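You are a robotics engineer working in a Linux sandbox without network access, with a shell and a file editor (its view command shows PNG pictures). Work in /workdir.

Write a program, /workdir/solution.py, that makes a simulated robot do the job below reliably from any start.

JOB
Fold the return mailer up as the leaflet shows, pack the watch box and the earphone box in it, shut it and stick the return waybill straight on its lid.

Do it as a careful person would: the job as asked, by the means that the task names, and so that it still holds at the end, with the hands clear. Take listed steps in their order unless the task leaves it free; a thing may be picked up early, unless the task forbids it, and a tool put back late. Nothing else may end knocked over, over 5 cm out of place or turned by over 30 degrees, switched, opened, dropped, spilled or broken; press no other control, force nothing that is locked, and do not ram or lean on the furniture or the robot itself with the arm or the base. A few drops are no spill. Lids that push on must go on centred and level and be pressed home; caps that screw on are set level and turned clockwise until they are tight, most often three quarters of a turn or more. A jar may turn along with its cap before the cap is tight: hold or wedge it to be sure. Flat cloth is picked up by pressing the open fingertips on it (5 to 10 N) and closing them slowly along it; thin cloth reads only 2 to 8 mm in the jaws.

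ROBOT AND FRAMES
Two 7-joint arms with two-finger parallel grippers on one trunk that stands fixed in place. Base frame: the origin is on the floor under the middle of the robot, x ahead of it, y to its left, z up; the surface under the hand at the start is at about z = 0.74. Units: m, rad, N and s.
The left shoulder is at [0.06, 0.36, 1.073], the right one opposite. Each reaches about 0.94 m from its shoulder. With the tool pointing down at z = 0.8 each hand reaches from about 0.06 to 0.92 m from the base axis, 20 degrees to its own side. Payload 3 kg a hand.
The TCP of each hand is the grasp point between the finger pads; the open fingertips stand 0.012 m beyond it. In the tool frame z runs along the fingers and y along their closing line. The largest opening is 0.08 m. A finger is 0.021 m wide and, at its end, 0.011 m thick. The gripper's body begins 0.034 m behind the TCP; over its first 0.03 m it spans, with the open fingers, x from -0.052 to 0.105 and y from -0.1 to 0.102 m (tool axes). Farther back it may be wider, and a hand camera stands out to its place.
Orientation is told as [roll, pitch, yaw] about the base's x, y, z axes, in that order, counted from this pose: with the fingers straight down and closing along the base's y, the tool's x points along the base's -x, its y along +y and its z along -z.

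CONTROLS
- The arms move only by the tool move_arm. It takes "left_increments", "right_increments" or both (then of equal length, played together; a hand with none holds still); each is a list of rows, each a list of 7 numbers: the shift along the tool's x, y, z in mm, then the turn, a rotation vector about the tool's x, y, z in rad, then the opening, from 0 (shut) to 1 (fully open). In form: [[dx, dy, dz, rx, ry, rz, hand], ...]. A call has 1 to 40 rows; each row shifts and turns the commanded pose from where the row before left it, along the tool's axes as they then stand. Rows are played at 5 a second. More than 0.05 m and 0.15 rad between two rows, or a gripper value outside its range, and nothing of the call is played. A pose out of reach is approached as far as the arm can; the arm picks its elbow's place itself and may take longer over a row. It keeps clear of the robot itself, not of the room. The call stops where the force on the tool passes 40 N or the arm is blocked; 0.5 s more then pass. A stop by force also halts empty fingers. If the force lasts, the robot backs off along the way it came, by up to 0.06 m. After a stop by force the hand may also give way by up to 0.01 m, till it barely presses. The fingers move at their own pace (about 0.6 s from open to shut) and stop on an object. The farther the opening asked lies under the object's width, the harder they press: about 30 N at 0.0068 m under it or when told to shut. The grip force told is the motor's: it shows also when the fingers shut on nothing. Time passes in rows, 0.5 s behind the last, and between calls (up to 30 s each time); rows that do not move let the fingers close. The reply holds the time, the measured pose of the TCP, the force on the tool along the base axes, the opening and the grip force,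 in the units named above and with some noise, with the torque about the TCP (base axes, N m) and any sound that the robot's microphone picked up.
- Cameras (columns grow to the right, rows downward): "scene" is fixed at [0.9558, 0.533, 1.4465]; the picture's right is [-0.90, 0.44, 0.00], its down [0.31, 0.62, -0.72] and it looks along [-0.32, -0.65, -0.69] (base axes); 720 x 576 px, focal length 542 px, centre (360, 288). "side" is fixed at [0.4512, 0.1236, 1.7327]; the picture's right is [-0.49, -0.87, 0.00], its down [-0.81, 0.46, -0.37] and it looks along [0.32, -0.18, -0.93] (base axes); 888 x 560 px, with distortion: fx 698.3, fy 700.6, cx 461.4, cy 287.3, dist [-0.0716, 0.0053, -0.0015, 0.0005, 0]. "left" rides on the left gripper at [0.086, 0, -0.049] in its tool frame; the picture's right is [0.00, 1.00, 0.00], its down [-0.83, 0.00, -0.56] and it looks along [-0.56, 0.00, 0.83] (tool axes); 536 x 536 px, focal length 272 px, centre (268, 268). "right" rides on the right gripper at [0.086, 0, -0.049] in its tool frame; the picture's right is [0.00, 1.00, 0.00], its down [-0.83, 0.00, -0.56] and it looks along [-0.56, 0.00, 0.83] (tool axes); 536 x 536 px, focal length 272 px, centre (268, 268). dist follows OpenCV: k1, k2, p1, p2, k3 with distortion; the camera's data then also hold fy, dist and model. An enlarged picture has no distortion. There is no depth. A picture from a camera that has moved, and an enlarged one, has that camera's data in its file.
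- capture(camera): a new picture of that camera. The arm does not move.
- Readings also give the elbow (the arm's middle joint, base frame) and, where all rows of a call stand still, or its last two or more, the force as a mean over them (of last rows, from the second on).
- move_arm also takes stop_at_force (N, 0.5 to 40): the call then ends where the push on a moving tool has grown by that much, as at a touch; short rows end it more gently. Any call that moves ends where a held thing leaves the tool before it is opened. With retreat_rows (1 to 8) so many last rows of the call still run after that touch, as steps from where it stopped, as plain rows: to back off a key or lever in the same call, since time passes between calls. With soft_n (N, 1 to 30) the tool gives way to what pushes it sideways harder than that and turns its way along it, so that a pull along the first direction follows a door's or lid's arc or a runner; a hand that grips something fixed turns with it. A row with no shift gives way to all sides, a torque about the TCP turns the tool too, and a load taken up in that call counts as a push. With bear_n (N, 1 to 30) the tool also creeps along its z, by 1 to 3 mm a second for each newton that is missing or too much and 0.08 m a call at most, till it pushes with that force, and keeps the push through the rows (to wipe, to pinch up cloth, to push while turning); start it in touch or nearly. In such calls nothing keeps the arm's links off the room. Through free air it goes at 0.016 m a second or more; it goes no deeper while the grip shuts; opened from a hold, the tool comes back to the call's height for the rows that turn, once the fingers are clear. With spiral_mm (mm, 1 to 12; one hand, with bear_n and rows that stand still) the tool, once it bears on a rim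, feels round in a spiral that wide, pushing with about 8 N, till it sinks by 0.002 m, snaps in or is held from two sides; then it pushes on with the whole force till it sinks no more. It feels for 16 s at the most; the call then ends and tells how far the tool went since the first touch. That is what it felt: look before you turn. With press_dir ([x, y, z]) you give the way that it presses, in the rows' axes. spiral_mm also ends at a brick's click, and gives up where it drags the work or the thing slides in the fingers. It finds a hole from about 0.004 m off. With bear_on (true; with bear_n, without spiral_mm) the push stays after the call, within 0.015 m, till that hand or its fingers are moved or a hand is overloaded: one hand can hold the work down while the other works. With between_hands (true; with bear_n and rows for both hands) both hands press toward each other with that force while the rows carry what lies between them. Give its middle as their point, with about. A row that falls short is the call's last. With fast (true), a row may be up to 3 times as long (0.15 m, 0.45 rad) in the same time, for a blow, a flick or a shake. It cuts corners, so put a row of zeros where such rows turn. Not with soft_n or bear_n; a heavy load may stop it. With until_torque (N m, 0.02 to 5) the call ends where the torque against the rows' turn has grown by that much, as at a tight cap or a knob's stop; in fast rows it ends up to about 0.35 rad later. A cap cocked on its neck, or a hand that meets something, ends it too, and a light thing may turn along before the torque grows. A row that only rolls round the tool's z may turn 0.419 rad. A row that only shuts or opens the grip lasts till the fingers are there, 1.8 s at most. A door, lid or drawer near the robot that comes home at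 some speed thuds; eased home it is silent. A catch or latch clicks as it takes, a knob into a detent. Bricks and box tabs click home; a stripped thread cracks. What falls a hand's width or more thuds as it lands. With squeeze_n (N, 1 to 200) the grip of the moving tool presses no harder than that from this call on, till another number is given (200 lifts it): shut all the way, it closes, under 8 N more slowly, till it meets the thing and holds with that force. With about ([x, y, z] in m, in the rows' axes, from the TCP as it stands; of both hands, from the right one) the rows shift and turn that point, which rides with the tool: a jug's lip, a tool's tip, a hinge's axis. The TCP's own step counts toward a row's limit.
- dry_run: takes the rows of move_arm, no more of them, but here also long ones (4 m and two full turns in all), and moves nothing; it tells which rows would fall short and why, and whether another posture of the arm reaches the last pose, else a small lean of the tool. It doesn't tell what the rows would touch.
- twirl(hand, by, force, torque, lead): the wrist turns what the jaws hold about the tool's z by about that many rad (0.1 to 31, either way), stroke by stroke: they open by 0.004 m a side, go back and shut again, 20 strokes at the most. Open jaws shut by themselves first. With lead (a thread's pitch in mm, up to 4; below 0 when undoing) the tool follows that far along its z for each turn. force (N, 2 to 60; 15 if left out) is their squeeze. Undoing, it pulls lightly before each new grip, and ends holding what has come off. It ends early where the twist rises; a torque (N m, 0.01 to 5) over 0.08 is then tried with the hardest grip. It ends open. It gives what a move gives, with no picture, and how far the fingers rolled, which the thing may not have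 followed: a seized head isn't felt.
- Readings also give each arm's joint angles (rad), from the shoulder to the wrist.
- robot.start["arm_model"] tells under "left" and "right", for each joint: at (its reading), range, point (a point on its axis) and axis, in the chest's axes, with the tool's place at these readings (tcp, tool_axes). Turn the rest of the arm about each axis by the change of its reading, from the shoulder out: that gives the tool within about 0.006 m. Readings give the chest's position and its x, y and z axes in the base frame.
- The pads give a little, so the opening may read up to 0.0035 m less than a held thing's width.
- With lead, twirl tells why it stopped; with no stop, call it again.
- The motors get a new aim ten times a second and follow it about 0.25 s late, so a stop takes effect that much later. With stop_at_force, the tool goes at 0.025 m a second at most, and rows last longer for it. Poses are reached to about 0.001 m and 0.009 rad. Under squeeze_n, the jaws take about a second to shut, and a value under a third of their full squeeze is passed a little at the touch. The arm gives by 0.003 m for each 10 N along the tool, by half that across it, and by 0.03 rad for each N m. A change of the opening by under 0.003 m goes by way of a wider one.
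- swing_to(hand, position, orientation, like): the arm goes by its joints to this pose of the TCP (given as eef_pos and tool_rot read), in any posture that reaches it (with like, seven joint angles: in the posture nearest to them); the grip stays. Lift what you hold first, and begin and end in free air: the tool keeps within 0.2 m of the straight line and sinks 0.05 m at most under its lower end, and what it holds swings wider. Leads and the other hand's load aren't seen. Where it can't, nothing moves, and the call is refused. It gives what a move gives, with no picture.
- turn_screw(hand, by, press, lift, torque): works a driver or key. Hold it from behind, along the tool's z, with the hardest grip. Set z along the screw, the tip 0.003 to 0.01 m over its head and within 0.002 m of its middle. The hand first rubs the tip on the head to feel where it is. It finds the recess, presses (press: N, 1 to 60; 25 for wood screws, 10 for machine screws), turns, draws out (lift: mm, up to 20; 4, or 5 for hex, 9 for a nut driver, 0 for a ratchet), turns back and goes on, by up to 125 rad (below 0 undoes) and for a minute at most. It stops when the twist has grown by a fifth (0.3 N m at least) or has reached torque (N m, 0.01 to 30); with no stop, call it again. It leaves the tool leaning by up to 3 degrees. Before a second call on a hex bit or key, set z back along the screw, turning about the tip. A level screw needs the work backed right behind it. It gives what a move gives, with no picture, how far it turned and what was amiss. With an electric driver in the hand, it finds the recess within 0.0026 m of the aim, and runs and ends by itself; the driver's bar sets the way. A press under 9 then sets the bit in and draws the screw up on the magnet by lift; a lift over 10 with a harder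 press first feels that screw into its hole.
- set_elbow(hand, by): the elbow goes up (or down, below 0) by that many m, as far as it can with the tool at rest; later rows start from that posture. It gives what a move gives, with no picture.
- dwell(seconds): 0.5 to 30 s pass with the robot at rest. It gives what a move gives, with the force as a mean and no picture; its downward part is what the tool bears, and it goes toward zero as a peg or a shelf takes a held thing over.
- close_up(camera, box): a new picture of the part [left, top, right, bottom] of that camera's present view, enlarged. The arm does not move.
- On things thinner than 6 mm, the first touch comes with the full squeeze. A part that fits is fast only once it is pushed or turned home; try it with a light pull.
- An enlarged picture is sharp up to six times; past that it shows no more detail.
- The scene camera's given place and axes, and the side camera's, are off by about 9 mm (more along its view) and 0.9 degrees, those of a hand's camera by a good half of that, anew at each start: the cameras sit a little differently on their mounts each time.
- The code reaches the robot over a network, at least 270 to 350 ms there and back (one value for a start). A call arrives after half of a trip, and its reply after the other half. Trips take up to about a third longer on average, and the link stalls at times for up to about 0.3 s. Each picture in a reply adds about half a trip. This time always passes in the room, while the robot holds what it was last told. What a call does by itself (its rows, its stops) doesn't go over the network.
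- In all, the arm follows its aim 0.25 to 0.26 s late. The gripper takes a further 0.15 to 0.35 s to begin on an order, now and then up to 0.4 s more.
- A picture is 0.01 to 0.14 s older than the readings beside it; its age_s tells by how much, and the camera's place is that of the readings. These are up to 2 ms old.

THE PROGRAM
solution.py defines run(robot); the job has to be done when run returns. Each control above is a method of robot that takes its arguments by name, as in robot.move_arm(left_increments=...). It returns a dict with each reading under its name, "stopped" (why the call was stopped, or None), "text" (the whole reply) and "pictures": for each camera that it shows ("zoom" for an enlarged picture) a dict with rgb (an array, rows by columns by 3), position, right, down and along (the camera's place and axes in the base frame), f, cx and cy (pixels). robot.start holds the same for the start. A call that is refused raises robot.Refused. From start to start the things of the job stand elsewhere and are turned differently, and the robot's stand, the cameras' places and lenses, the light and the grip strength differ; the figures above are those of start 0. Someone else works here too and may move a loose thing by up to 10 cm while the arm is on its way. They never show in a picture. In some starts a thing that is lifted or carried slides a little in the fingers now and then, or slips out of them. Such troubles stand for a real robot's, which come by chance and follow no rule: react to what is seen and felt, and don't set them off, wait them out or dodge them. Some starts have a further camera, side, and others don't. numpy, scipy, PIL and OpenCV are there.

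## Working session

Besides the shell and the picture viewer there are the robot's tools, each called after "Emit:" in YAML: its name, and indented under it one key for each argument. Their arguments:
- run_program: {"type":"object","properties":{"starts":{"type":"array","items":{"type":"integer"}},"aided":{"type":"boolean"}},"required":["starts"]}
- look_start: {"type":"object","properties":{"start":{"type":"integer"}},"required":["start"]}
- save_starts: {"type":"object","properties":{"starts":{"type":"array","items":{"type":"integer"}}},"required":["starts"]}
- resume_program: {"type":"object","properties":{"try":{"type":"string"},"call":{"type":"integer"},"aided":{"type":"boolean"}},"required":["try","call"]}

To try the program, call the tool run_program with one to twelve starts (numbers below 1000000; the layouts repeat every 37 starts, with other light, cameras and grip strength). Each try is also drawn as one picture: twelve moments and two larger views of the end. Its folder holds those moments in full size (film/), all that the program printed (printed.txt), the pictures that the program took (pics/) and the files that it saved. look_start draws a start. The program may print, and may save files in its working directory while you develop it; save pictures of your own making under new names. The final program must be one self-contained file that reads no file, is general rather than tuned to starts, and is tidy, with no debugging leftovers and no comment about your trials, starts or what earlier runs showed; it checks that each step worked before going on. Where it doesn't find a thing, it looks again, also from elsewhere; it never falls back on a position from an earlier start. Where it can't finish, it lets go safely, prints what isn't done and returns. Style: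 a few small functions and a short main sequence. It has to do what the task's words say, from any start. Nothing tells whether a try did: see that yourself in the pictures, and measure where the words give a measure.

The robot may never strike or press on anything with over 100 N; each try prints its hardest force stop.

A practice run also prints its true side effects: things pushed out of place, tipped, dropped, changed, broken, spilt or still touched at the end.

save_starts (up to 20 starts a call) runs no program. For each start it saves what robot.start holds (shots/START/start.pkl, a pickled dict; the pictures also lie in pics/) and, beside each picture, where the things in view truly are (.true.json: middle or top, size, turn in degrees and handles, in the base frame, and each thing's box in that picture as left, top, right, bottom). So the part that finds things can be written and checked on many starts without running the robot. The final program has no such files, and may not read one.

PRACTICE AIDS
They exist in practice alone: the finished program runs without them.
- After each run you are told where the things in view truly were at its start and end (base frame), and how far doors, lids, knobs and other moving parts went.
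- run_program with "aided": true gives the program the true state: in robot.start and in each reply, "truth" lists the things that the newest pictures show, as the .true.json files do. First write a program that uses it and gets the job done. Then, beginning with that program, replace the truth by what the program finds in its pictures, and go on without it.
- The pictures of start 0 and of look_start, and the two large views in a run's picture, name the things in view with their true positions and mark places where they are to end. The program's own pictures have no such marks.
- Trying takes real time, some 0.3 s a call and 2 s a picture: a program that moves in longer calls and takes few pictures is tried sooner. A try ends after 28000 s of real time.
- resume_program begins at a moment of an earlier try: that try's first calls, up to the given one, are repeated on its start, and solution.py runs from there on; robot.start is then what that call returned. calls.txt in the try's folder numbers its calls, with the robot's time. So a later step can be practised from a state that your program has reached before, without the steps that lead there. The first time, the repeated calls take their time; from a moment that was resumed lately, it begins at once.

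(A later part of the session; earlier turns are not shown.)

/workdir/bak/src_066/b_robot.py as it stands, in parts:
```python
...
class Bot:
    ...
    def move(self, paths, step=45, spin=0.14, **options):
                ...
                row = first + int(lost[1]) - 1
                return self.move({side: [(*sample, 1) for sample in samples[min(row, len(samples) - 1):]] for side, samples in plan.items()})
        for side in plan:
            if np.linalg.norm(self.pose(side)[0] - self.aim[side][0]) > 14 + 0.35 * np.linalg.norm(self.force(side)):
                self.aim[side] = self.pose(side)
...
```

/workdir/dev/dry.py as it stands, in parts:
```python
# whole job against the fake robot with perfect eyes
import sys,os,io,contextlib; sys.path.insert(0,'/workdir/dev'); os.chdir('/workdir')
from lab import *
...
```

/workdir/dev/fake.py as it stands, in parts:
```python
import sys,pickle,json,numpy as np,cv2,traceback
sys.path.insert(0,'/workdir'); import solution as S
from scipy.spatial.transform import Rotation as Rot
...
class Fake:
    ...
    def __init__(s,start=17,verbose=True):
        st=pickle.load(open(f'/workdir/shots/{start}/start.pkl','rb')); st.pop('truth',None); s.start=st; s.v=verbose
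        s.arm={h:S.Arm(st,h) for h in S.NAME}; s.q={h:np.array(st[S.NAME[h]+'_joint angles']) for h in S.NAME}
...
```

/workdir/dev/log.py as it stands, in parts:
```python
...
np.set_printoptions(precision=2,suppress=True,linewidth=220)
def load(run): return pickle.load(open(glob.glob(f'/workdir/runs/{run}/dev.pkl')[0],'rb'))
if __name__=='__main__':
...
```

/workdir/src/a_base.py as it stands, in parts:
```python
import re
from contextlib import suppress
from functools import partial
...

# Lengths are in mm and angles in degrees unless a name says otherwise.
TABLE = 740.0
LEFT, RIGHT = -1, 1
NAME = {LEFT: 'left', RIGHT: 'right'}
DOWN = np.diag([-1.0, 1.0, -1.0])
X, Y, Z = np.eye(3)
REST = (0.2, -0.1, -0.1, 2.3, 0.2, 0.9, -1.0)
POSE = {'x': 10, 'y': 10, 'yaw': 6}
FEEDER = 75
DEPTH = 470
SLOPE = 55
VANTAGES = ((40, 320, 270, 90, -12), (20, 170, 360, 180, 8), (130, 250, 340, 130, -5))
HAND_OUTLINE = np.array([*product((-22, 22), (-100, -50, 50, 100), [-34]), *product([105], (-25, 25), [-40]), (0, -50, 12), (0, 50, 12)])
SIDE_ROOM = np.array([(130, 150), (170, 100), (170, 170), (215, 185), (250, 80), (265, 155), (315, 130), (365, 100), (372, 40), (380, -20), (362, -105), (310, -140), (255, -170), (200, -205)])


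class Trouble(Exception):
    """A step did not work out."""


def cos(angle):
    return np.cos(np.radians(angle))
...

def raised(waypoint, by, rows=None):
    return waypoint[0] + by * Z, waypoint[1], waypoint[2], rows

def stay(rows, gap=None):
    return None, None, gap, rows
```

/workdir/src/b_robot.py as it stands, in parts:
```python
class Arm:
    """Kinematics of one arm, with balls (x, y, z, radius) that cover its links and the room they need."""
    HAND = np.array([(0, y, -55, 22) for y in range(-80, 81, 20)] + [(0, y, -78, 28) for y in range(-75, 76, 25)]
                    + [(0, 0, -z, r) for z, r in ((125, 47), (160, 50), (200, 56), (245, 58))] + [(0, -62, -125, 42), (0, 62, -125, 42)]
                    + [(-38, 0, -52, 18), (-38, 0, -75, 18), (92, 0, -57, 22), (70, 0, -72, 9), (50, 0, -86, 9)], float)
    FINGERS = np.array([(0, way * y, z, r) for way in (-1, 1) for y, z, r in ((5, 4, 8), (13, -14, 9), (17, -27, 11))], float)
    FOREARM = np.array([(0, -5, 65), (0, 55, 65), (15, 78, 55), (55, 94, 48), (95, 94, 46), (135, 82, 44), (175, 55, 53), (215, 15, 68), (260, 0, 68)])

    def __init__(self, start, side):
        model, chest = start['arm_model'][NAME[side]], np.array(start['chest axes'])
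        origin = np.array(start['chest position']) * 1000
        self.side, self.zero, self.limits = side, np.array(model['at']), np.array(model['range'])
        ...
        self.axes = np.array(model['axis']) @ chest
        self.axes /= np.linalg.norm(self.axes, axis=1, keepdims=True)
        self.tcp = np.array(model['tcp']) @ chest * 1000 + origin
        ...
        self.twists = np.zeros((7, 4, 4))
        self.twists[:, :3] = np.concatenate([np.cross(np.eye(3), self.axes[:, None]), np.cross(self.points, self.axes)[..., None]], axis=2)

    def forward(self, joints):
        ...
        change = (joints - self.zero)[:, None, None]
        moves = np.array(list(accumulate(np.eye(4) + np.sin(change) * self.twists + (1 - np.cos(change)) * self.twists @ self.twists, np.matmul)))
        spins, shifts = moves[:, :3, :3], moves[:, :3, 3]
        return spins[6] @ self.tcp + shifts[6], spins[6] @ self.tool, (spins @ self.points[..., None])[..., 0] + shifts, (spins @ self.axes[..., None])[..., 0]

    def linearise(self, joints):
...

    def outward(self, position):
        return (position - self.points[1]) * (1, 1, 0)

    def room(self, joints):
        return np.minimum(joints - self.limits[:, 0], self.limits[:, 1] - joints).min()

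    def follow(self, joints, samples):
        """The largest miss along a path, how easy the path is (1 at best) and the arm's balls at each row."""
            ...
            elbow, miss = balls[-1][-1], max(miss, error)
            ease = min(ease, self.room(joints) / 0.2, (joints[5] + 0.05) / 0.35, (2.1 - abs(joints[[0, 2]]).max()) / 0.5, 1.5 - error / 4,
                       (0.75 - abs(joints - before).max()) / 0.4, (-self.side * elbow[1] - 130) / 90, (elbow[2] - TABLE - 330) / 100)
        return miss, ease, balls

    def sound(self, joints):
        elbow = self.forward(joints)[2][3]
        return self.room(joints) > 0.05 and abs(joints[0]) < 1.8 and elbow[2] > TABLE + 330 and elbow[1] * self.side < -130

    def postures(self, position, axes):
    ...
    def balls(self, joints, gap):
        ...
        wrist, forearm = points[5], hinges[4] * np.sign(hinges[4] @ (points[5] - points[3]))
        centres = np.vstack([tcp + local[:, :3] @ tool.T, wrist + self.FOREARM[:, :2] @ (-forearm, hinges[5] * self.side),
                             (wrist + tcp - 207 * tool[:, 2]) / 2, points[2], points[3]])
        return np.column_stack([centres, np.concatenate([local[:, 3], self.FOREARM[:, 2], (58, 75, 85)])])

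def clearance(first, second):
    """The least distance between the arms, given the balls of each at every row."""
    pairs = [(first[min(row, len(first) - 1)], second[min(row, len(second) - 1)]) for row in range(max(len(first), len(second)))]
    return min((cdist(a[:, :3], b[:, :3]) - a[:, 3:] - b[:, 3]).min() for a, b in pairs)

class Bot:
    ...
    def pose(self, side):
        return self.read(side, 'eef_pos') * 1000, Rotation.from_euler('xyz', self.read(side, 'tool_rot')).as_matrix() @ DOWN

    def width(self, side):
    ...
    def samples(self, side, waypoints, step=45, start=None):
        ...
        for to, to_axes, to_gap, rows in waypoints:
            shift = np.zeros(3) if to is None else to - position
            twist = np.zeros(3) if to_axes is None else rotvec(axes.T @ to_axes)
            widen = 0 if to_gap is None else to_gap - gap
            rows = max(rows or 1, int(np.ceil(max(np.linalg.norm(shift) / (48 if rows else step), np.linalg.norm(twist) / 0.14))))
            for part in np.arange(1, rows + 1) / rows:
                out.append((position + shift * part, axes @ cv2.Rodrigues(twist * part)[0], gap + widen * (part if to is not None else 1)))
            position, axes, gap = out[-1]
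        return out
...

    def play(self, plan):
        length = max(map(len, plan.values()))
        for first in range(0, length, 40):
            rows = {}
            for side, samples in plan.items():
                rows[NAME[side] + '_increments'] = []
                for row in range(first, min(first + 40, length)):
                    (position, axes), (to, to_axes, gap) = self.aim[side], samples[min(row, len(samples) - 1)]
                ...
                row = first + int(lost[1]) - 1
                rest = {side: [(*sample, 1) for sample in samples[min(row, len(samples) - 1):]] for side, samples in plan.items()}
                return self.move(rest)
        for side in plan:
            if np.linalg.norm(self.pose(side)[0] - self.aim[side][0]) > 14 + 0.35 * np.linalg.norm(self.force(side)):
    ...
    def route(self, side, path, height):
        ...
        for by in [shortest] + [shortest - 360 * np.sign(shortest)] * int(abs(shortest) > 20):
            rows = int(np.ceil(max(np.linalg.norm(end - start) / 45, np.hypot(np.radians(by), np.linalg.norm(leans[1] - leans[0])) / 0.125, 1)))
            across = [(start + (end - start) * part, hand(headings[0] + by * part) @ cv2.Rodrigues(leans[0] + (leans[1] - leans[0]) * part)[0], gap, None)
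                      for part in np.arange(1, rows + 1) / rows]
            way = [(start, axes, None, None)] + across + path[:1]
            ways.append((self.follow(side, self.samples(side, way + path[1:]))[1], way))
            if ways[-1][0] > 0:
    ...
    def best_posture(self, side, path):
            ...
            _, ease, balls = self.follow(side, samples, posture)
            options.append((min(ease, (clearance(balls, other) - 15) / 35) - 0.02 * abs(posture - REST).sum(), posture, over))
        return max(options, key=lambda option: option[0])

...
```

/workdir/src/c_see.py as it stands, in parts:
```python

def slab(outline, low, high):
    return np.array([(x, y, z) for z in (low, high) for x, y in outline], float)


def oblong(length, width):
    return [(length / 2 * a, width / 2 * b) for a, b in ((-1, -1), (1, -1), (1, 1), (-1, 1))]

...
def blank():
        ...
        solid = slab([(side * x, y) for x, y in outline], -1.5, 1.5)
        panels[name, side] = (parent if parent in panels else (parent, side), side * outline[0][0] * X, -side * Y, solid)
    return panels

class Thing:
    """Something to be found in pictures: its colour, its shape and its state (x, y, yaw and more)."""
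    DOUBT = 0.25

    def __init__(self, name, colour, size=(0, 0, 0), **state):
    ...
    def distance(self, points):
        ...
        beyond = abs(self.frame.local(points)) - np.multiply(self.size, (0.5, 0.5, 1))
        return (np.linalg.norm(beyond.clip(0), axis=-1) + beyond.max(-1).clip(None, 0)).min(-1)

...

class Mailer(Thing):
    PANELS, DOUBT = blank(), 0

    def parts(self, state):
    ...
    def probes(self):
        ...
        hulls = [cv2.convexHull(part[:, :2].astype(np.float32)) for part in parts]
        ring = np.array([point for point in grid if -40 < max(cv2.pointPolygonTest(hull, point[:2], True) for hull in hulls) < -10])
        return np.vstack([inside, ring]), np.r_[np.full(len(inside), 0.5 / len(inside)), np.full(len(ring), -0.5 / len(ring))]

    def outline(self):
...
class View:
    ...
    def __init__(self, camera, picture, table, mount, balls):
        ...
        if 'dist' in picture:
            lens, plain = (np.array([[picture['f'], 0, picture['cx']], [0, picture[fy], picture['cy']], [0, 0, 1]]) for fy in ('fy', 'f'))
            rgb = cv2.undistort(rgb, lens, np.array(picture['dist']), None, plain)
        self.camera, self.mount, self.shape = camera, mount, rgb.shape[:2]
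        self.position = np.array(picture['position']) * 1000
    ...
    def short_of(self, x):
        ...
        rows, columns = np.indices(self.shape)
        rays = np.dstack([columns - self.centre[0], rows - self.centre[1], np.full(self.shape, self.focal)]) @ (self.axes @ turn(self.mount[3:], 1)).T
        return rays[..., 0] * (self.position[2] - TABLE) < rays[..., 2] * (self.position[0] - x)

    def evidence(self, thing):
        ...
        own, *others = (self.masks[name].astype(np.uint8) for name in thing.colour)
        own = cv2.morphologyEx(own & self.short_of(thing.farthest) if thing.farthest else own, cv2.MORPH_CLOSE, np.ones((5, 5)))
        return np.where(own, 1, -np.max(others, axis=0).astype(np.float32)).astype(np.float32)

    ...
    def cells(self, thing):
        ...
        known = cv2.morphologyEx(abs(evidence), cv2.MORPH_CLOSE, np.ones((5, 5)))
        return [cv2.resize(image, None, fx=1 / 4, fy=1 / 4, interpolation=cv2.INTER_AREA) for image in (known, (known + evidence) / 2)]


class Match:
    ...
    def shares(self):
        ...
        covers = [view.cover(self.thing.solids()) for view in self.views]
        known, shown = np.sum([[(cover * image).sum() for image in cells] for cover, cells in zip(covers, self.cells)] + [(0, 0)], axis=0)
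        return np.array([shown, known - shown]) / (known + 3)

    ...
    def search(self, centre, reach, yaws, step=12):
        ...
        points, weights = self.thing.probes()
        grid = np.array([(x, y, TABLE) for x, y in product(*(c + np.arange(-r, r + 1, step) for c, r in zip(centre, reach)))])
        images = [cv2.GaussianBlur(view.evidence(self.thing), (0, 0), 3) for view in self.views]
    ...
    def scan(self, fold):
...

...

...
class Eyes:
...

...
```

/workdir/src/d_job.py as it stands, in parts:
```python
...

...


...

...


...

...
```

```bash
cd /workdir && cp -r src bak/src_072pre && cat > /tmp/e2.py <<'EOF'
import sys; sys.path.insert(0,'/workdir/dev')
from sub import *
sub('a_base.py',
"import re\n", '''"""Folds the return mailer, packs the two boxes in it, shuts it and sticks the waybill on its lid.

Things are found by fitting their outlines to the colours in the pictures. Moves are planned in the
frame of the thing they work on, and rehearsed on a model of the arms before they are played.
Lengths are in mm and angles in degrees, except for joint angles. In the mailer's own frame x runs
along the front wall and y from the front wall to the lid.
"""
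import re
''',
"# Lengths are in mm and angles in degrees unless a name says otherwise.\n", "")
cut('a_base.py', 'TABLE = 740.0', '\n\nclass Trouble', '''LEFT, RIGHT = -1, 1
NAME = {LEFT: 'left', RIGHT: 'right'}
X, Y, Z = np.eye(3)
DOWN = np.diag([-1.0, 1.0, -1.0])  # the tool's axes with the fingers straight down
REST = (0.2, -0.1, -0.1, 2.3, 0.2, 0.9, -1.0)  # a relaxed posture of an arm
POSE = {'x': 10, 'y': 10, 'yaw': 6}  # how far a thing may lie from where it is expected
TABLE = 740.0  # the height of the table top
DEPTH = 470  # the free depth of the table, from its front edge to the leaflet
FEEDER = 75  # the height of the waybill on its feeder
SLOPE = 55  # the angle at which the waybill is peeled off
# Places to look from: ahead of the mailer, out to the side, height, azimuth and lean.
VANTAGES = ((40, 320, 270, 90, -12), (20, 170, 360, 180, 8), (130, 250, 340, 130, -5))
# The corners of an open hand, in the tool's axes.
HAND_OUTLINE = np.array([*product((-22, 22), (-100, -50, 50, 100), [-34]), *product([105], (-25, 25), [-40]),
                         (0, -50, 12), (0, 50, 12)])
# The room that a hand needs beside the mailer to fold that side, in the mailer's frame.
SIDE_ROOM = np.array([(130, 150), (170, 100), (170, 170), (215, 185), (250, 80), (265, 155), (315, 130),
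                      (365, 100), (372, 40), (380, -20), (362, -105), (310, -140), (255, -170), (200, -205)])
''')
sub('a_base.py',
"def stay(rows, gap=None):\n", '''def straight(position, rows=None):
    """A waypoint that keeps the tool's axes and the gap."""
    return position, None, None, rows


def stay(rows, gap=None):
''',
"def raised(waypoint", '''def length(vectors):
    return np.linalg.norm(vectors, axis=-1)


def raised(waypoint''')
cut('b_robot.py', "    HAND = np.array(", "\n    def __init__(self, start, side)", '''    HAND = np.array([(0, y, -55, 22) for y in range(-80, 81, 20)] + [(0, y, -78, 28) for y in range(-75, 76, 25)]
                    + [(0, 0, -125, 47), (0, 0, -160, 50), (0, 0, -200, 56), (0, 0, -245, 58)]
                    + [(0, -62, -125, 42), (0, 62, -125, 42), (-38, 0, -52, 18), (-38, 0, -75, 18)]
                    + [(92, 0, -57, 22), (70, 0, -72, 9), (50, 0, -86, 9)], float)
    FINGERS = np.array([(0, way * y, z, radius) for way in (-1, 1)
                        for y, z, radius in ((5, 4, 8), (13, -14, 9), (17, -27, 11))], float)
    FOREARM = np.array([(0, -5, 65), (0, 55, 65), (15, 78, 55), (55, 94, 48), (95, 94, 46), (135, 82, 44),
                        (175, 55, 53), (215, 15, 68), (260, 0, 68)])
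''')
sub('b_robot.py',
"        self.twists[:, :3] = np.concatenate([np.cross(np.eye(3), self.axes[:, None]), np.cross(self.points, self.axes)[..., None]], axis=2)\n",
"        self.twists[:, :3, :3] = np.cross(np.eye(3), self.axes[:, None])\n        self.twists[:, :3, 3] = np.cross(self.points, self.axes)\n",
"        moves = np.array(list(accumulate(np.eye(4) + np.sin(change) * self.twists + (1 - np.cos(change)) * self.twists @ self.twists, np.matmul)))\n",
"        turns = np.eye(4) + np.sin(change) * self.twists + (1 - np.cos(change)) * self.twists @ self.twists\n        moves = np.array(list(accumulate(turns, np.matmul)))\n",
"        return spins[6] @ self.tcp + shifts[6], spins[6] @ self.tool, (spins @ self.points[..., None])[..., 0] + shifts, (spins @ self.axes[..., None])[..., 0]\n",
"        points, hinges = ((spins @ vectors[..., None])[..., 0] for vectors in (self.points, self.axes))\n        return spins[6] @ self.tcp + shifts[6], spins[6] @ self.tool, points + shifts, hinges\n",
"""    def outward(self, position):
        return (position - self.points[1]) * (1, 1, 0)

    def room(self, joints):
""", """    def outward(self, position):
        \"\"\"The level vector from the shoulder to a position.\"\"\"
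        return (position - self.points[1]) * (1, 1, 0)

    def room(self, joints):
        \"\"\"How near the joints are to their limits.\"\"\"
""",
"""            ease = min(ease, self.room(joints) / 0.2, (joints[5] + 0.05) / 0.35, (2.1 - abs(joints[[0, 2]]).max()) / 0.5, 1.5 - error / 4,
                       (0.75 - abs(joints - before).max()) / 0.4, (-self.side * elbow[1] - 130) / 90, (elbow[2] - TABLE - 330) / 100)
""", """            ease = min(ease, self.room(joints) / 0.2, 1.5 - error / 4, (0.75 - abs(joints - before).max()) / 0.4,
                       (joints[5] + 0.05) / 0.35, (2.1 - abs(joints[[0, 2]]).max()) / 0.5,
                       (-self.side * elbow[1] - 130) / 90, (elbow[2] - TABLE - 330) / 100)
""",
"""        elbow = self.forward(joints)[2][3]
        return self.room(joints) > 0.05 and abs(joints[0]) < 1.8 and elbow[2] > TABLE + 330 and elbow[1] * self.side < -130
""", """        \"\"\"Whether a posture keeps off the joints' limits, with the elbow high and on its own side.\"\"\"
        _, y, z = self.forward(joints)[2][3]
        return self.room(joints) > 0.05 and abs(joints[0]) < 1.8 and z > TABLE + 330 and y * self.side < -130
""",
"""        centres = np.vstack([tcp + local[:, :3] @ tool.T, wrist + self.FOREARM[:, :2] @ (-forearm, hinges[5] * self.side),
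""", """        centres = np.vstack([tcp + local[:, :3] @ tool.T,
                             wrist + self.FOREARM[:, :2] @ (-forearm, hinges[5] * self.side),
""",
"""    pairs = [(first[min(row, len(first) - 1)], second[min(row, len(second) - 1)]) for row in range(max(len(first), len(second)))]
""", """    rows = range(max(len(first), len(second)))
    pairs = [(first[min(row, len(first) - 1)], second[min(row, len(second) - 1)]) for row in rows]
""",
"""        return self.read(side, 'eef_pos') * 1000, Rotation.from_euler('xyz', self.read(side, 'tool_rot')).as_matrix() @ DOWN
""", """        axes = Rotation.from_euler('xyz', self.read(side, 'tool_rot')).as_matrix() @ DOWN
        return self.read(side, 'eef_pos') * 1000, axes
""",
"            shift = np.zeros(3) if to is None else to - position\n", "            travel = np.zeros(3) if to is None else to - position\n",
"""            rows = max(rows or 1, int(np.ceil(max(np.linalg.norm(shift) / (48 if rows else step), np.linalg.norm(twist) / 0.14))))
""", """            rows = int(np.ceil(max(rows or 1, length(travel) / (48 if rows else step), length(twist) / 0.14)))
""",
"""                out.append((position + shift * part, axes @ cv2.Rodrigues(twist * part)[0], gap + widen * (part if to is not None else 1)))
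""", """                opened = widen if to is None else widen * part
                out.append((position + travel * part, axes @ cv2.Rodrigues(twist * part)[0], gap + opened))
""",
"""    def play(self, plan):
        length = max(map(len, plan.values()))
        for first in range(0, length, 40):
""", """    def play(self, plan):
        \"\"\"Send the rows. A call that ends because opening jaws have let something go is carried on.\"\"\"
        total = max(map(len, plan.values()))
        for first in range(0, total, 40):
""",
"range(first, min(first + 40, length))", "range(first, min(first + 40, total))",
"""                rest = {side: [(*sample, 1) for sample in samples[min(row, len(samples) - 1):]] for side, samples in plan.items()}
                return self.move(rest)
""", """                return self.move({side: [(*sample, 1) for sample in samples[min(row, len(samples) - 1):]]
                                  for side, samples in plan.items()})
""",
"""            rows = int(np.ceil(max(np.linalg.norm(end - start) / 45, np.hypot(np.radians(by), np.linalg.norm(leans[1] - leans[0])) / 0.125, 1)))
            across = [(start + (end - start) * part, hand(headings[0] + by * part) @ cv2.Rodrigues(leans[0] + (leans[1] - leans[0]) * part)[0], gap, None)
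                      for part in np.arange(1, rows + 1) / rows]
            way = [(start, axes, None, None)] + across + path[:1]
""", """            twist = np.hypot(np.radians(by), length(leans[1] - leans[0]))
            rows, way = int(np.ceil(max(length(end - start) / 45, twist / 0.125, 1))), [(start, axes, None, None)]
            for part in np.arange(1, rows + 1) / rows:
                lean = cv2.Rodrigues(leans[0] + (leans[1] - leans[0]) * part)[0]
                way.append((start + (end - start) * part, hand(headings[0] + by * part) @ lean, gap, None))
            way.append(path[0])
""",
"""            options.append((min(ease, (clearance(balls, other) - 15) / 35) - 0.02 * abs(posture - REST).sum(), posture, over))
""", """            merit = min(ease, (clearance(balls, other) - 15) / 35) - 0.02 * abs(posture - REST).sum()
            options.append((merit, posture, over))
""")
sub('c_see.py',
"def slab(outline, low, high):\n", 'def slab(outline, low, high):\n    """The corners of an outline at two heights."""\n',
"""        panels[name, side] = (parent if parent in panels else (parent, side), side * outline[0][0] * X, -side * Y, solid)
""", """        crease = side * outline[0][0] * X
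        panels[name, side] = (parent if parent in panels else (parent, side), crease, -side * Y, solid)
""",
'''    """Something to be found in pictures: its colour, its shape and its state (x, y, yaw and more)."""
    DOUBT = 0.25
''', '''    """Something to be found in pictures: its colour and those around it, its shape and its state (x, y, yaw, ...)."""
    DOUBT = 0.25  # the share of its outline that must speak against a place before that is given up
''',
"class Mailer(Thing):\n", 'class Mailer(Thing):\n    """The card. Its state also holds the angle of each panel that has been folded."""\n',
"""        ring = np.array([point for point in grid if -40 < max(cv2.pointPolygonTest(hull, point[:2], True) for hull in hulls) < -10])
        return np.vstack([inside, ring]), np.r_[np.full(len(inside), 0.5 / len(inside)), np.full(len(ring), -0.5 / len(ring))]
""", """        depths = np.array([max(cv2.pointPolygonTest(hull, point[:2], True) for hull in hulls) for point in grid])
        ring = grid[(-40 < depths) & (depths < -10)]
        return np.vstack([inside, ring]), np.repeat([0.5 / len(inside), -0.5 / len(ring)], [len(inside), len(ring)])
""",
"""            lens, plain = (np.array([[picture['f'], 0, picture['cx']], [0, picture[fy], picture['cy']], [0, 0, 1]]) for fy in ('fy', 'f'))
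""", """            lens, plain = (np.array([[picture['f'], 0, picture['cx']], [0, picture[fy], picture['cy']], [0, 0, 1]])
                           for fy in ('fy', 'f'))
""",
"""        rays = np.dstack([columns - self.centre[0], rows - self.centre[1], np.full(self.shape, self.focal)]) @ (self.axes @ turn(self.mount[3:], 1)).T
""", """        rays = np.dstack([columns - self.centre[0], rows - self.centre[1], np.full(self.shape, self.focal)])
        rays = rays @ (self.axes @ turn(self.mount[3:], 1)).T
""",
"""        own = cv2.morphologyEx(own & self.short_of(thing.farthest) if thing.farthest else own, cv2.MORPH_CLOSE, np.ones((5, 5)))
""", """        if thing.farthest:
            own = own & self.short_of(thing.farthest)
        own = cv2.morphologyEx(own, cv2.MORPH_CLOSE, np.ones((5, 5)))
""",
"""        return [cv2.resize(image, None, fx=1 / 4, fy=1 / 4, interpolation=cv2.INTER_AREA) for image in (known, (known + evidence) / 2)]
""", """        return [cv2.resize(image, None, fx=1 / 4, fy=1 / 4, interpolation=cv2.INTER_AREA)
                for image in (known, (known + evidence) / 2)]
""",
"""        known, shown = np.sum([[(cover * image).sum() for image in cells] for cover, cells in zip(covers, self.cells)] + [(0, 0)], axis=0)
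""", """        sums = [[(cover * image).sum() for image in cells] for cover, cells in zip(covers, self.cells)]
        known, shown = np.sum(sums + [(0, 0)], axis=0)
""",
"""        grid = np.array([(x, y, TABLE) for x, y in product(*(c + np.arange(-r, r + 1, step) for c, r in zip(centre, reach)))])
""", """        xs, ys = (middle + np.arange(-most, most + 1, step) for middle, most in zip(centre, reach))
        grid = np.array(list(product(xs, ys, [TABLE])))
""",
"""        self.thing.state[fold] = min(np.arange(expected % 10, 130, 10), key=lambda angle: self.cost({fold: angle}) + ((angle - expected) / 25) ** 2)
""", """        self.thing.state[fold] = min(np.arange(expected % 10, 130, 10),
                                     key=lambda angle: self.cost({fold: angle}) + ((angle - expected) / 25) ** 2)
""",
"""        spreads = {**POSE, **{key: 10 for key in self.thing.state if key in Mailer.PANELS and key not in self.thing.rigid}}
""", """        loose = [key for key in self.thing.state if key in Mailer.PANELS and key not in self.thing.rigid]
        spreads = {**POSE, **dict.fromkeys(loose, 10)}
""",
"""            values = values - np.clip(np.linalg.solve(jacobian @ jacobian.T, jacobian @ residual(values)), -8, 8) @ steps
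""", """            change = np.linalg.solve(jacobian @ jacobian.T, jacobian @ residual(values))
            values = values - change.clip(-8, 8) @ steps
""",
"""    xs = np.arange(-520.0, 0)
    grid, steps = frame.point(np.stack(np.broadcast_arrays(xs[:, None], np.arange(-450.0, 450, 15), 0), axis=-1)), 0
""", """    xs, steps = np.arange(-520.0, 0), 0
    grid = frame.point(np.stack(np.broadcast_arrays(xs[:, None], np.arange(-450.0, 450, 15), 0), axis=-1))
""",
"""        table, off = (view.sample(mask.astype(np.float32), grid) for mask in (view.masks['table'], ~view.masks['table'] & ~view.masks['card']))
""", """        masks = view.masks['table'], ~view.masks['table'] & ~view.masks['card']
        table, off = (view.sample(mask.astype(np.float32), grid) for mask in masks)
""",
"""            self.views = [self.view(camera, self.bot.call('capture', camera=camera)['pictures'][camera]) for camera in self.mounts]
""", """            self.views = [self.view(camera, self.bot.call('capture', camera=camera)['pictures'][camera])
                          for camera in self.mounts]
""",
"The flat blank serves as a target for finding how each camera sits on its mount; tells whether the looks agree.",
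"Find how each camera sits on its mount, with the flat blank as the target; tells whether the looks agree.")
sub('d_job.py',
'''    """What is known of the things, the frame by which a hand holds the mailer, and the way to put back what a hand carries."""
''', '''    """What is known of the things and of the table, and what the hands have."""
''',
"""        self.boxes = [Thing('earphone box', ('white', 'table'), (85, 52, 18)), Thing('watch box', ('blue', 'table'), (125, 50, 19))]
        self.edge, self.left_edge, self.held, self.load = None, None, None, {}
""", """        self.boxes = [Thing('earphone box', ('white', 'table'), (85, 52, 18)),
                      Thing('watch box', ('blue', 'table'), (125, 50, 19))]
        self.edge = self.left_edge = None  # the table's front edge (x) and left edge (y)
        self.held = None  # the frame by which a hand holds the mailer
        self.load = {}  # for a hand that carries something, the path that puts it back
""",
"""    poses = {side: (np.array([np.clip(frame.x + ahead, 520, 640), frame.y - side * out, TABLE + height]), hand(-side * azimuth, lean), 80, None)
""", """    x = np.clip(frame.x + ahead, 520, 640)
    poses = {side: (np.array([x, frame.y - side * out, TABLE + height]), hand(-side * azimuth, lean), 80, None)
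""",
"""        thing.state.update(Match(sum(looks, []), thing).search((640, mailer.frame.y), (320, 560), np.arange(-180, 0, 15)))
""", """        match = Match(sum(looks, []), thing)
        thing.state.update(match.search((640, mailer.frame.y), (320, 560), np.arange(-180, 0, 15)))
""",
"A cost for a hand's pose low over the table, by what it comes near, the robot included, and by the arm's reach.",
"A cost for a hand's pose low over the table, by what it comes near, the trunk included, and by the reach.",
"""    return 5 * crowding(job, outline) + 8 * max(205 - outline[:, 0].min(), 0) + 20 * max(reach - 750, 0) + 8 * max(330 - reach, 0)
""", """    cramped = max(205 - outline[:, 0].min(), 0) + max(330 - reach, 0)
    return 5 * crowding(job, outline) + 8 * cramped + 20 * max(reach - 750, 0)
""",
'''    """The least crowded way for the mailer to a square place at x, with y in a span, some room about it and room for an arm that holds it."""
''', '''    """The least crowded way for the mailer to a square place near x, with y in a span.

    The room is a set of points about the mailer that should be free there; the holder is an arm that needs room too.
    """
''',
"""    grid = np.array([(x + ahead, y, TABLE) for ahead in range(-90, 201, 10) for y in range(-240, 241, 10) if x + ahead > job.edge + 50])
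""", """    xs = x + np.arange(-90, 201, 10)
    grid = np.array(list(product(xs[xs > job.edge + 50], range(-240, 241, 10), [TABLE])))
""",
"""    costs, steps, choices = cdist([start.origin], grid, 'sqeuclidean') / 300, cdist(grid, grid, 'sqeuclidean') / 300, []
""", """    costs, strides = (cdist(points, grid, 'sqeuclidean') / 300 for points in ([start.origin], grid))
    choices = []
""",
"""        total = costs.min(0) + crowding(job, points) + shoving(job, points) + (grid[:, 0] + 170 * abs(cos(yaw)) - 740).clip(0)
        costs = total[:, None] + steps
""", """        stretch = (grid[:, 0] + 170 * abs(cos(yaw)) - 740).clip(0)
        total = costs.min(0) + crowding(job, points) + shoving(job, points) + stretch
        costs = total[:, None] + strides
""",
"""    total += 30 * (abs(grid[:, 0] - x) + abs(grid[:, 1] - grid[:, 1].clip(*span))) + 40 * ((grid[:, 1] - np.mean(span)) / np.ptp(span)) ** 2
""", """    total += 30 * (abs(grid[:, 0] - x) + abs(grid[:, 1] - grid[:, 1].clip(*span)))
    total += 40 * ((grid[:, 1] - np.mean(span)) / np.ptp(span)) ** 2
""",
"Have the front wall in a hand's jaws. It is taken anew if it has shifted in them, or if the arm's posture doesn't suit the path ahead.",
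"Have the front wall in a hand's jaws; take it anew if it has shifted or the posture doesn't suit what's ahead.",
"(position + 35 * Z, None, None, None), (position + 60 * Z - 45 * X, None, None, None)", "straight(position + 35 * Z), straight(position + 60 * Z - 45 * X)",
"""                bot.escape(side, [stay(3, min(80, bot.width(side) + 25)), (back, None, None, 6), (back + (10, -50 * side, 20), None, None, 3)])
""", """                gap = min(80, bot.width(side) + 25)
                bot.escape(side, [stay(3, gap), straight(back, 6), straight(back + (10, -50 * side, 20), 3)])
""")
sub('e_fold.py',
"""    down = {side: [at[side](way[0], *step) for step in ((10, 45), (10, 20), (10, 0.8, 8), (0, 0.8, 3))] for side in NAME}
""", """    down = {side: [at[side](way[0], *step) for step in ((10, 45), (10, 20), (10, 0.8, 8), (0, 0.8, 3))]
            for side in NAME}
""",
"""        way = find_way(job, job.edge + 90, (-130, 90), job.mailer.outline()[:, :2] + (0, np.clip(435 - job.edge, 0, 70)))
        frame = way[0]
        if max(job.edge + 65, 368) < frame.x < job.edge + 101 and abs(wrap(frame.yaw + 90)) < 6 and abs(frame.y - way[-1].y) < 25:
""", """        room = job.mailer.outline()[:, :2] + (0, np.clip(435 - job.edge, 0, 70))
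        way = find_way(job, job.edge + 90, (-130, 90), room)
        frame = way[0]
        juts = max(job.edge + 65, 368) < frame.x < job.edge + 101
        if juts and abs(wrap(frame.yaw + 90)) < 6 and abs(frame.y - way[-1].y) < 25:
""",
"""    cramped = {side: max(420 - np.linalg.norm(bot.arm[side].outward(hold_front(way[0].on(side), 89)[0])), 0) for side in NAME}
    side = min(NAME, key=lambda side: awkwardness(job, -side, pins[side][-2]) + 5 * cramped[side] - side * way[-1].y / 10)
""", """
    def cost(side):
        reach = length(bot.arm[side].outward(hold_front(way[0].on(side), 89)[0]))
        return awkwardness(job, -side, pins[side][-2]) + 5 * max(420 - reach, 0) - side * way[-1].y / 10
    side = min(NAME, key=cost)
""",
"""stay(3, 0)] + [hold_front(place, angle) for angle in range(90, 126, 7)] + [stay(15), hold_front(place, 80)]
""", """stay(3, 0)]
    bend += [hold_front(place, angle) for angle in range(90, 126, 7)] + [stay(15), hold_front(place, 80)]
""",
"""    away = [behind(146, 58, 2, 2), behind(138, 60, 6), behind(125, 120, 15), behind(110, 200, 15), behind(100, 230, 15), behind(80, 290)]
""", """    away = [behind(146, 58, 2, 2), behind(138, 60, 6), behind(125, 120, 15), behind(110, 200, 15),
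            behind(100, 230, 15), behind(80, 290)]
""",
"How the other hand lifts the mailer for work on one side. Till the first side is locked the base sags, so the hand leans back.",
"How the other hand lifts the mailer for work on a side. It leans back while no locked wall stiffens the base.",
"""    bot.visit(side, [raised(hook(-35, 45, 14), 50), hook(-35, 20, 14), hook(-35, 0, 14)] + [hook(angle) for angle in range(-30, 91, 10)]
              + [stay(4)] + [hook(angle) for angle in range(75, 20, -15)] + [hook(25, 30), raised(hook(25, 75, -60), 60)], 90)
""", """    bot.visit(side, [raised(hook(-35, 45, 14), 50), hook(-35, 20, 14), hook(-35, 0, 14)]
              + [hook(angle) for angle in range(-30, 91, 10)] + [stay(4)]
              + [hook(angle) for angle in range(75, 20, -15)] + [hook(25, 30), raised(hook(25, 75, -60), 60)], 90)
""",
"""    bot.visit(side, [raised(back(25, 45), 35), back(25, 30)] + [back(angle) for angle in range(25, 156, 10)] + [stay(25)]
""", """    bot.visit(side, [raised(back(25, 45), 35), back(25, 30)]
              + [back(angle) for angle in range(25, 156, 10)] + [stay(25)]
""",
"""for angle, up, pose in lower], side: [pose""", """for angle, up, pose in lower],
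              side: [pose""",
"""(10, 45)), -20) for angle in range(30, 91, 6)]
    over = [finger(x, z, 45, tilt, 2) for x, z, tilt in ((104, 108, -17), (92, 104, -20), (80, 98, -23), (72, 88, -25), (67, 76, -25))]
    curled = [finger(*step, 4) for step in ((150, 120, 80, -42), (112, 92, 80, -42), (92, 97, 72, -42), (76, 92, 60, -38), (67, 76, 45, -25))]
    down = [finger(x, z, gap, tilt, 3) for x, z, gap, tilt in (
""", """(10, 45)), -20)
                for angle in range(30, 91, 6)]
    over = [finger(x, z, 45, tilt, 2) for x, z, tilt in (
        (104, 108, -17), (92, 104, -20), (80, 98, -23), (72, 88, -25), (67, 76, -25))]
    curled = [finger(*step, 4) for step in (
        (150, 120, 80, -42), (112, 92, 80, -42), (92, 97, 72, -42), (76, 92, 60, -38), (67, 76, 45, -25))]
    down = [finger(*step, 3) for step in (
""",
"""    bot.visit(side, (curled if state.get(('inner', side), 0) > 35 else upright + over) + [stay(2)] + down + [stay(2), astride(frame, 30, 4, 18)], 110)
""", """    path = curled if state.get(('inner', side), 0) > 35 else upright + over
    bot.visit(side, path + [stay(2)] + down + [stay(2), astride(frame, 30, 4, 18)], 110)
""",
"def astride(frame, z, rows, gap=0, x=0, y=0):\n", 'def astride(frame, z, rows, gap=0, x=0, y=0):\n    """The pose whose jaws lie about a side wall."""\n',
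"Squeeze the double wall flat. Then, with the fingers light on it, rub the palm on it till its tabs click into the base.",
"Squeeze the double wall flat, loosen the grip and rub the palm on it till its tabs click into the base.",
"""                bot.move({side: [at(z, 3, gap, *shift) for shift in ((1.5, 0), (-1.5, 0), (0, 3), (0, -3), (0, 0))] + [stay(4)]})
""", """                rub = [at(z, 3, gap, x, y) for x, y in ((1.5, 0), (-1.5, 0), (0, 3), (0, -3), (0, 0))]
                bot.move({side: rub + [stay(4)]})
""",
"def locked(job, side):\n", 'def locked(job, side):\n    """Whether a side wall has clicked home; its folds are then fixed."""\n')
sub('f_shut.py',
"""        lifted = [(position, around[1], 0, 6) for position in (around[0] + 50 * Z, job.mailer.frame.point((min(x, -280), y, 70)))]
        return [raised(around, 70), around, stay(4, 0)] + lifted + drop_path(job.mailer.frame, job.boxes.index(box))
    place = find(job, box)
    return min(map(path, (0, 180)), key=lambda path: awkwardness(job, LEFT, path[1]) / 100 - job.bot.best_posture(LEFT, path)[0])
""", """        beside = job.mailer.frame.point((min(x, -280), y, 70))
        lifted = [(position, around[1], 0, 6) for position in (around[0] + 50 * Z, beside)]
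        return [raised(around, 70), around, stay(4, 0)] + lifted + drop_path(job.mailer.frame, job.boxes.index(box))

    def cost(path):
        return awkwardness(job, LEFT, path[1]) / 100 - job.bot.best_posture(LEFT, path)[0]
    place = find(job, box)
    return min(path(0), path(180), key=cost)
""",
"""        path = press_down(Frame(*position[:2], 0, z=TABLE + box.size[2]), 0, 0, hand(np.degrees(np.arctan2(out[1], out[0])), 35), 20)
""", """        top = Frame(*position[:2], 0, z=TABLE + box.size[2])
        path = press_down(top, 0, 0, hand(np.degrees(np.arctan2(out[1], out[0])), 35), 20)
""",
"[(near, None, None, 15), (near + 80 * Z, None, None, 6)]", "[straight(near, 15), straight(near + 80 * Z, 6)]",
"""    bot.move({LEFT: [stay(4, box.size[1] + 8), (path[2][0], None, None, 6), (job.mailer.frame.point((-60, -90, 200)), None, None, None)]})
""", """    clear = job.mailer.frame.point((-60, -90, 200))
    bot.move({LEFT: [stay(4, box.size[1] + 8), straight(path[2][0], 6), straight(clear)]})
""",
"def packed(job, box):\n", 'def packed(job, box):\n    """Whether a box lies in the tray."""\n',
"""    turning = [pinch(angle) for angle in range(8, 97, 8)] + [stay(8)] + [pinch(angle) for angle in range(88, 47, -8)]
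    job.bot.visit(RIGHT, [pinch(0, 60, 50), pinch(0, 60, 0, 4), stay(4, 0)] + turning + [stay(3, 40), pinch(48, 40, 50)], 285)
""", """    path = [pinch(0, 60, 50), pinch(0, 60, 0, 4), stay(4, 0)]
    path += [pinch(angle) for angle in range(8, 97, 8)] + [stay(8)] + [pinch(angle) for angle in range(88, 47, -8)]
    job.bot.visit(RIGHT, path + [stay(3, 40), pinch(48, 40, 50)], 285)
""",
"""    wrap = [finger(*step, 2) for step in ((44, 14, 45, 17), (43, 0, 45, 17), (40, -11, 45, 20), (33, -23, 45, 23), (24, -31, 48, 25),
                                          (12, -36, 48, 25), (0, -37, 47, 22), (-12, -35, 42, 16), (-24, -28, 33, 10), (-30, -18, 22, 5))]
""", """    over = [finger(*step, 2) for step in (
        (44, 14, 45, 17), (43, 0, 45, 17), (40, -11, 45, 20), (33, -23, 45, 23), (24, -31, 48, 25),
        (12, -36, 48, 25), (0, -37, 47, 22), (-12, -35, 42, 16), (-24, -28, 33, 10), (-30, -18, 22, 5))]
""", "4)] + wrap + flat", "4)] + over + flat", "+ wrap[:4:-1] +", "+ over[:4:-1] +",
"""        return frame.local(lid.point((0, 1.5, 120 - back))), frame.local(lid.moved((0, 0, 120), bend).point((0, 1.5, front)))

    def astride(pitch""", """        tuck = lid.moved((0, 0, 120), bend)
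        return frame.local(lid.point((0, 1.5, 120 - back))), frame.local(tuck.point((0, 1.5, front)))

    def span(pitch""", "catch = astride(6", "catch = span(6", "bend = [astride(", "bend = [span(", "lead = [astride(", "lead = [span(",
"""    return place.pose((0, -20 - 31 * cos(angle) - out, 31 * sin(angle)), axes, gap, (0, -np.sign(axes[2, 1]) * gap / 2, -2), rows)


def peel_path(label, azimuth):
""", """    lower_pad = (0, -np.sign(axes[2, 1]) * gap / 2, -2)
    return place.pose((0, -20 - 31 * cos(angle) - out, 31 * sin(angle)), axes, gap, lower_pad, rows)


def peel_path(label, azimuth):
    \"\"\"Get a finger under the waybill's jutting end, turn that up, pinch it and peel.\"\"\"
""",
"""    reach = [raised(scoop(label, azimuth, 0, 44, out=25), 30), scoop(label, azimuth, -10, 44, 3, 25), scoop(label, azimuth, -10, 44, 4)]
    lift = [scoop(label, azimuth, angle, 42 - 0.44 * angle, 2) for angle in np.linspace(0, SLOPE, 5)]
    peel = [scoop(label.moved(shift), azimuth, SLOPE, 0, rows) for shift, rows in (((0, -25, 50), 10), ((0, -25, 170), 6))]
    return reach + lift + [scoop(label, azimuth, SLOPE, 0, 6), stay(4)] + peel
""", """    at = partial(scoop, label, azimuth)
    reach = [raised(at(0, 44, out=25), 30), at(-10, 44, 3, 25), at(-10, 44, 4)]
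    lift = [at(angle, 42 - 0.44 * angle, 2) for angle in np.linspace(0, SLOPE, 5)]
    peel = [scoop(label.moved((0, -25, up)), azimuth, SLOPE, 0, rows) for up, rows in ((50, 10), (170, 6))]
    return reach + lift + [at(SLOPE, 0, 6), stay(4)] + peel
""",
"The amendment is a shift and a turn of the tool that make up for how the waybill sits in the jaws.",
"Lay the waybill down far end first and slide out. The amendment makes up for how it sits in the jaws.",
"""        shift = (0, 77.5 - 4 * (1 - angle / (SLOPE + 6)) - 71 * cos(angle), 66 + 71 * sin(angle) + up)
        position, axes, _, _ = scoop(frame.moved(shift), azimuth""", """        place = frame.moved((0, 77.5 - 4 * (1 - angle / (SLOPE + 6)) - 71 * cos(angle), 66 + 71 * sin(angle) + up))
        position, axes, _, _ = scoop(place, azimuth""",
"""    gap = 80 * (azimuth == 0)
    return [frame.pose(point, hand(125, -50), gap, (10, -0.56 * gap, 12), 8) for point in ((-190, 95, 130), (-18, 38, 76), (-18, 38, 61))] + [stay(3)]
""", """    gap, points = 80 * (azimuth == 0), ((-190, 95, 130), (-18, 38, 76), (-18, 38, 61))
    return [frame.pose(point, hand(125, -50), gap, (10, -0.56 * gap, 12), 8) for point in points] + [stay(3)]
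""",
"[(np.array([x + 30, y - 110, z]), None, None, None)]", "[straight(np.array([x + 30, y - 110, z]))]",
"Pinch the waybill's jutting end, peel it off and lay it on the lid, far end first. The other hand pins it while the glued finger slides out.",
"Peel the waybill off and lay it on the lid. The other hand pins it while the glued finger slides out.",
"""    azimuth = max((0, 180), key=lambda way: min(bot.best_posture(RIGHT, path)[0] for path in (peel_path(label, way), lay_path(frame, way))))
""", """    azimuth = max((0, 180), key=lambda way: min(bot.best_posture(RIGHT, path)[0]
                                                for path in (peel_path(label, way), lay_path(frame, way))))
""",
"[(bot.aim[LEFT][0] + up * Z + left * Y, None, None, 4) for", "[straight(bot.aim[LEFT][0] + up * Z + left * Y, 4) for",
"""    return bool(label) and abs(wrap(label.frame.yaw - lid.yaw)) < 8 and (abs(lid.local(label.solids()[0])[:, :2]) < (95, 68)).all()
""", """    return bool(label) and abs(wrap(label.frame.yaw - lid.yaw)) < 8 and within(label, lid, (95, 68))
""",
"""    if inside and (abs(frame.local(inside.solids()[0])[:, :2]) < (105, 70)).all():
""", """    if inside and within(inside, frame, (105, 70)):
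""",
"def packed(job, box):\n", """def within(thing, frame, half_size):
    return (abs(frame.local(thing.solids()[0])[:, :2]) < half_size).all()


def packed(job, box):
""")
sub('m.py',
"""        yield f'folding the {name} ears', partial(fold_ears, side=side), folded({('front ear', side): 80, ('back ear', side): 80})
""", """        ears = {('front ear', side): 80, ('back ear', side): 80}
        yield f'folding the {name} ears', partial(fold_ears, side=side), folded(ears)
""")
cut('m.py', 'def attempt(', None, '''def attempt(job, name, action, check):
    """Do a step till its check says that it has worked, four times at the most."""
    for _ in range(4):
        try:
            action(job)
            if not check or check(job):
                return True
            print(f'{name}: it has not worked')
        except Trouble as trouble:
            print(f'{name}: {trouble}')
            REPORT(job, trouble)
            back_off(job)
    return False


def run(robot):
    job = Job(robot)
    todo = DEV_START(job, list(steps(job)))
    while todo and DEV_STEP(job, todo[0][0]) and attempt(job, *todo[0]):
        todo.pop(0)
    back_off(job)
    with suppress(Trouble):
        park(job)
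    if todo:
        print('Not done:', ', '.join(name for name, _, _ in todo))
    DEV_END(job)
''')
import re,glob
for f in glob.glob('/workdir/src/[b-f]_*.py'):
    s=open(f).read()
    s=s.replace("self.axes /= np.linalg.norm(self.axes, axis=1, keepdims=True)","self.axes /= length(self.axes)[:, None]")
    s=s.replace("np.linalg.norm(beyond.clip(0), axis=-1)","length(beyond.clip(0))").replace("np.linalg.norm(job.bot.arm[holder].outward(grid - (135, 82 * holder, 0)), axis=1)","length(job.bot.arm[holder].outward(grid - (135, 82 * holder, 0)))")
    s=s.replace("np.linalg.norm(","length(")
    s=s.replace("def oblong(length, width):\n    return [(length / 2 * a, width / 2 * b)","def oblong(along, across):\n    return [(along / 2 * a, across / 2 * b)")
    open(f,'w').write(s)
EOF
python3 /tmp/e2.py && grep -nE '.{121,}' src/[a-f]_*.py src/m.py | grep -v NOTE | cut -c1-200; grep -n "length(.*axis" src/*.py
cat > mk <<'EOF'
#!/usr/bin/env python3
"""mk [final=1] [cheat=1] [stop='name'] [troubles=6] [resume=run:call]"""
import sys,glob,pickle,base64,subprocess,re
o=dict(a.split('=',1) for a in sys.argv[1:]); W='/workdir/'
s=''.join(open(f).read() for f in sorted(glob.glob(W+'src/[a-y]_*.py'))+[W+'src/m.py'])
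if 'final' in o:
    s=s.replace('DEV_START(job, list(steps(job)))','list(steps(job))').replace('DEV_STEP(job, todo[0][0]) and ','')
    s=re.sub(r'(?m)^ *(NOTE|LAB|REPORT|DEV_[A-Z]+)\(.*\n','',s)
    assert not re.search('NOTE|LAB\\b|REPORT|DEV_',s)
else:
    s+=open(W+'src/z_dev.py').read()
    r='None'
    if 'resume' in o:
        run,n=o['resume'].split(':'); st=pickle.load(open(glob.glob(W+f'runs/{run}/dev.pkl')[0],'rb'))['states'][int(n)]; st['n']=int(n); print('resume at',st['step'])
        r=f"pickle.loads(base64.b64decode({base64.b64encode(pickle.dumps(st))!r}))"
    s+=f"CHEAT, STOP_AT, MAX_TROUBLES, RESUME = {int(o.get('cheat',0))}, {o.get('stop')!r}, {int(o.get('troubles',99))}, {r}\n_run, run = run, dev_run\n"
    if 'probe' in o: s+=open(o['probe']).read()
open(W+'solution.py','w').write(s); subprocess.run([sys.executable,'-c','import solution'],cwd=W)
EOF
cat dev/fake.py | head -70
```

```text
import sys,pickle,json,numpy as np,cv2,traceback
sys.path.insert(0,'/workdir'); import solution as S
from scipy.spatial.transform import Rotation as Rot
BALL=['body']*16+['neck']*4+['plug']*2+['block']*2+['cam']*3+['finger']*6+['wrist','wristB','linkA','linkB','linkC','linkD','linkE','fore','fore','flange','upper','elbow']
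class Fake:
    class Refused(Exception): pass
    def __init__(s,start=17,verbose=True):
        st=pickle.load(open(f'/workdir/shots/{start}/start.pkl','rb')); st.pop('truth',None); s.start=st; s.v=verbose
        s.arm={h:S.Arm(st,h) for h in S.NAME}; s.q={h:np.array(st[S.NAME[h]+'_joint angles']) for h in S.NAME}
        s.c={h:s.arm[h].forward(s.q[h])[:2] for h in S.NAME}; s.g={h:80 for h in S.NAME}; s.t=0; s.log=[]; s.minw=51; s.balls=[]; s.worst=(9,999); s.start=dict(st,**s.reply())
    def reply(s):
        r={'stopped':None,'text':'','time':s.t,'pictures':s.start['pictures']}
        for h,n in S.NAME.items():
            p,R=s.c[h]; r.update({n+'_eef_pos':p/1000,n+'_tool_rot':Rot.from_matrix(R@S.DOWN.T).as_euler('xyz'),n+'_joint angles':s.q[h],n+'_grip_width':max(s.g[h],getattr(s,'minw',2.5) if h<0 and 'pack' in where() and 'make_room' not in where() else 2.5)/1000,n+'_contact_force':np.zeros(3),n+'_gripper_force':0})
        return r
    def move_arm(s,**k):
        rows={h:k[n+'_increments'] for h,n in S.NAME.items() if n+'_increments' in k}; room=(9,); cl=999; fast=0; who=0
        for i in range(len(next(iter(rows.values())))):
            for h,rr in rows.items():
                r=np.array(rr[i]); assert np.linalg.norm(r[:3])<=50 and np.linalg.norm(r[3:6])<=.15,r
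                p,R=s.c[h]; s.c[h]=(p+R@r[:3],R@cv2.Rodrigues(r[3:6])[0]); s.g[h]=r[6]*80
                q,e=s.arm[h].solve(s.q[h],*s.c[h]); fast=max(fast,abs(q-s.q[h]).max()); s.q[h]=q; L=s.arm[h].limits; d=np.minimum(q-L[:,0],L[:,1]-q); room=min(room,(round(float(d.min()),2),S.NAME[h][0]+str(d.argmin()+1)))
            a,b=[s.arm[h].balls(s.q[h],s.g[h]) for h in S.NAME]; D=np.linalg.norm(a[:,None,:3]-b[None,:,:3],axis=2)-a[:,None,3]-b[None,:,3]; who=(divmod(int(D.argmin()),len(b)) if D.min()<cl else who); cl=min(cl,D.min()); s.t+=.2; s.balls+=[np.vstack([x,np.c_[s.c[h][0]+np.array([(u,v,-38) for u in (-12,12) for v in (-96,96)])@s.c[h][1].T,[5]*4]]) for h,x in zip(S.NAME,(a,b))]
        s.t+=.85; s.wat=(where(),room) if room[0]<s.worst[0] else getattr(s,'wat',0); s.wcl=(where(),[BALL[i] for i in who]) if cl<s.worst[1] else getattr(s,'wcl',0); s.worst=(min(s.worst[0],room[0]),min(s.worst[1],cl))
        if s.v and (room[0]<.15 or cl<45 or fast>.35 or s.v>1): print(f'{s.t:.0f}s',where(),'room',room,'clear',round(cl),[BALL[i] for i in who],'fast',round(fast,2),np.round(s.q[-1],1).tolist(),np.round(s.q[1],1).tolist())
        return s.reply()
    def dwell(s,seconds): s.t+=seconds+.3; return s.reply()
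    def swing_to(s,hand,position,orientation,like):
        h=1 if hand=='right' else -1; s.c[h]=(np.array(position)*1000,Rot.from_euler('xyz',orientation).as_matrix()@S.DOWN); s.q[h],e=s.arm[h].solve(np.array(like),*s.c[h],30); s.t+=2.5; s.v and print('  swing',hand,where(),s.q[h].round(1).tolist()); return s.reply()
def where(e=None):
    F=traceback.extract_stack() if e is None else traceback.extract_tb(e.__traceback__)
    return '>'.join(f'{f.name}:{f.lineno}' for f in F if 'solution' in f.filename and f.name not in('move','go','main','run','visit','arrange','swing'))
def trial(fn,verbose=True,start=17):
    R=Fake(start,verbose); b=S.Bot(R)
    try: fn(b); ok='ok'
    except S.Trouble as e: ok=f'TROUBLE {e} {where(e)} {LASTR[0]} {np.round(R.q[-1],1).tolist()} {np.round(R.q[1],1).tolist()}'
    print(ok,f'{R.t:.0f}s',np.round(R.worst,2).tolist()); return R
_reh=S.Bot.rehearse; LASTR=[None]
def _rehearse(s,plan): r=_reh(s,plan); LASTR[0]=np.round(r,2).tolist(); return r
S.Bot.rehearse=_rehearse
```

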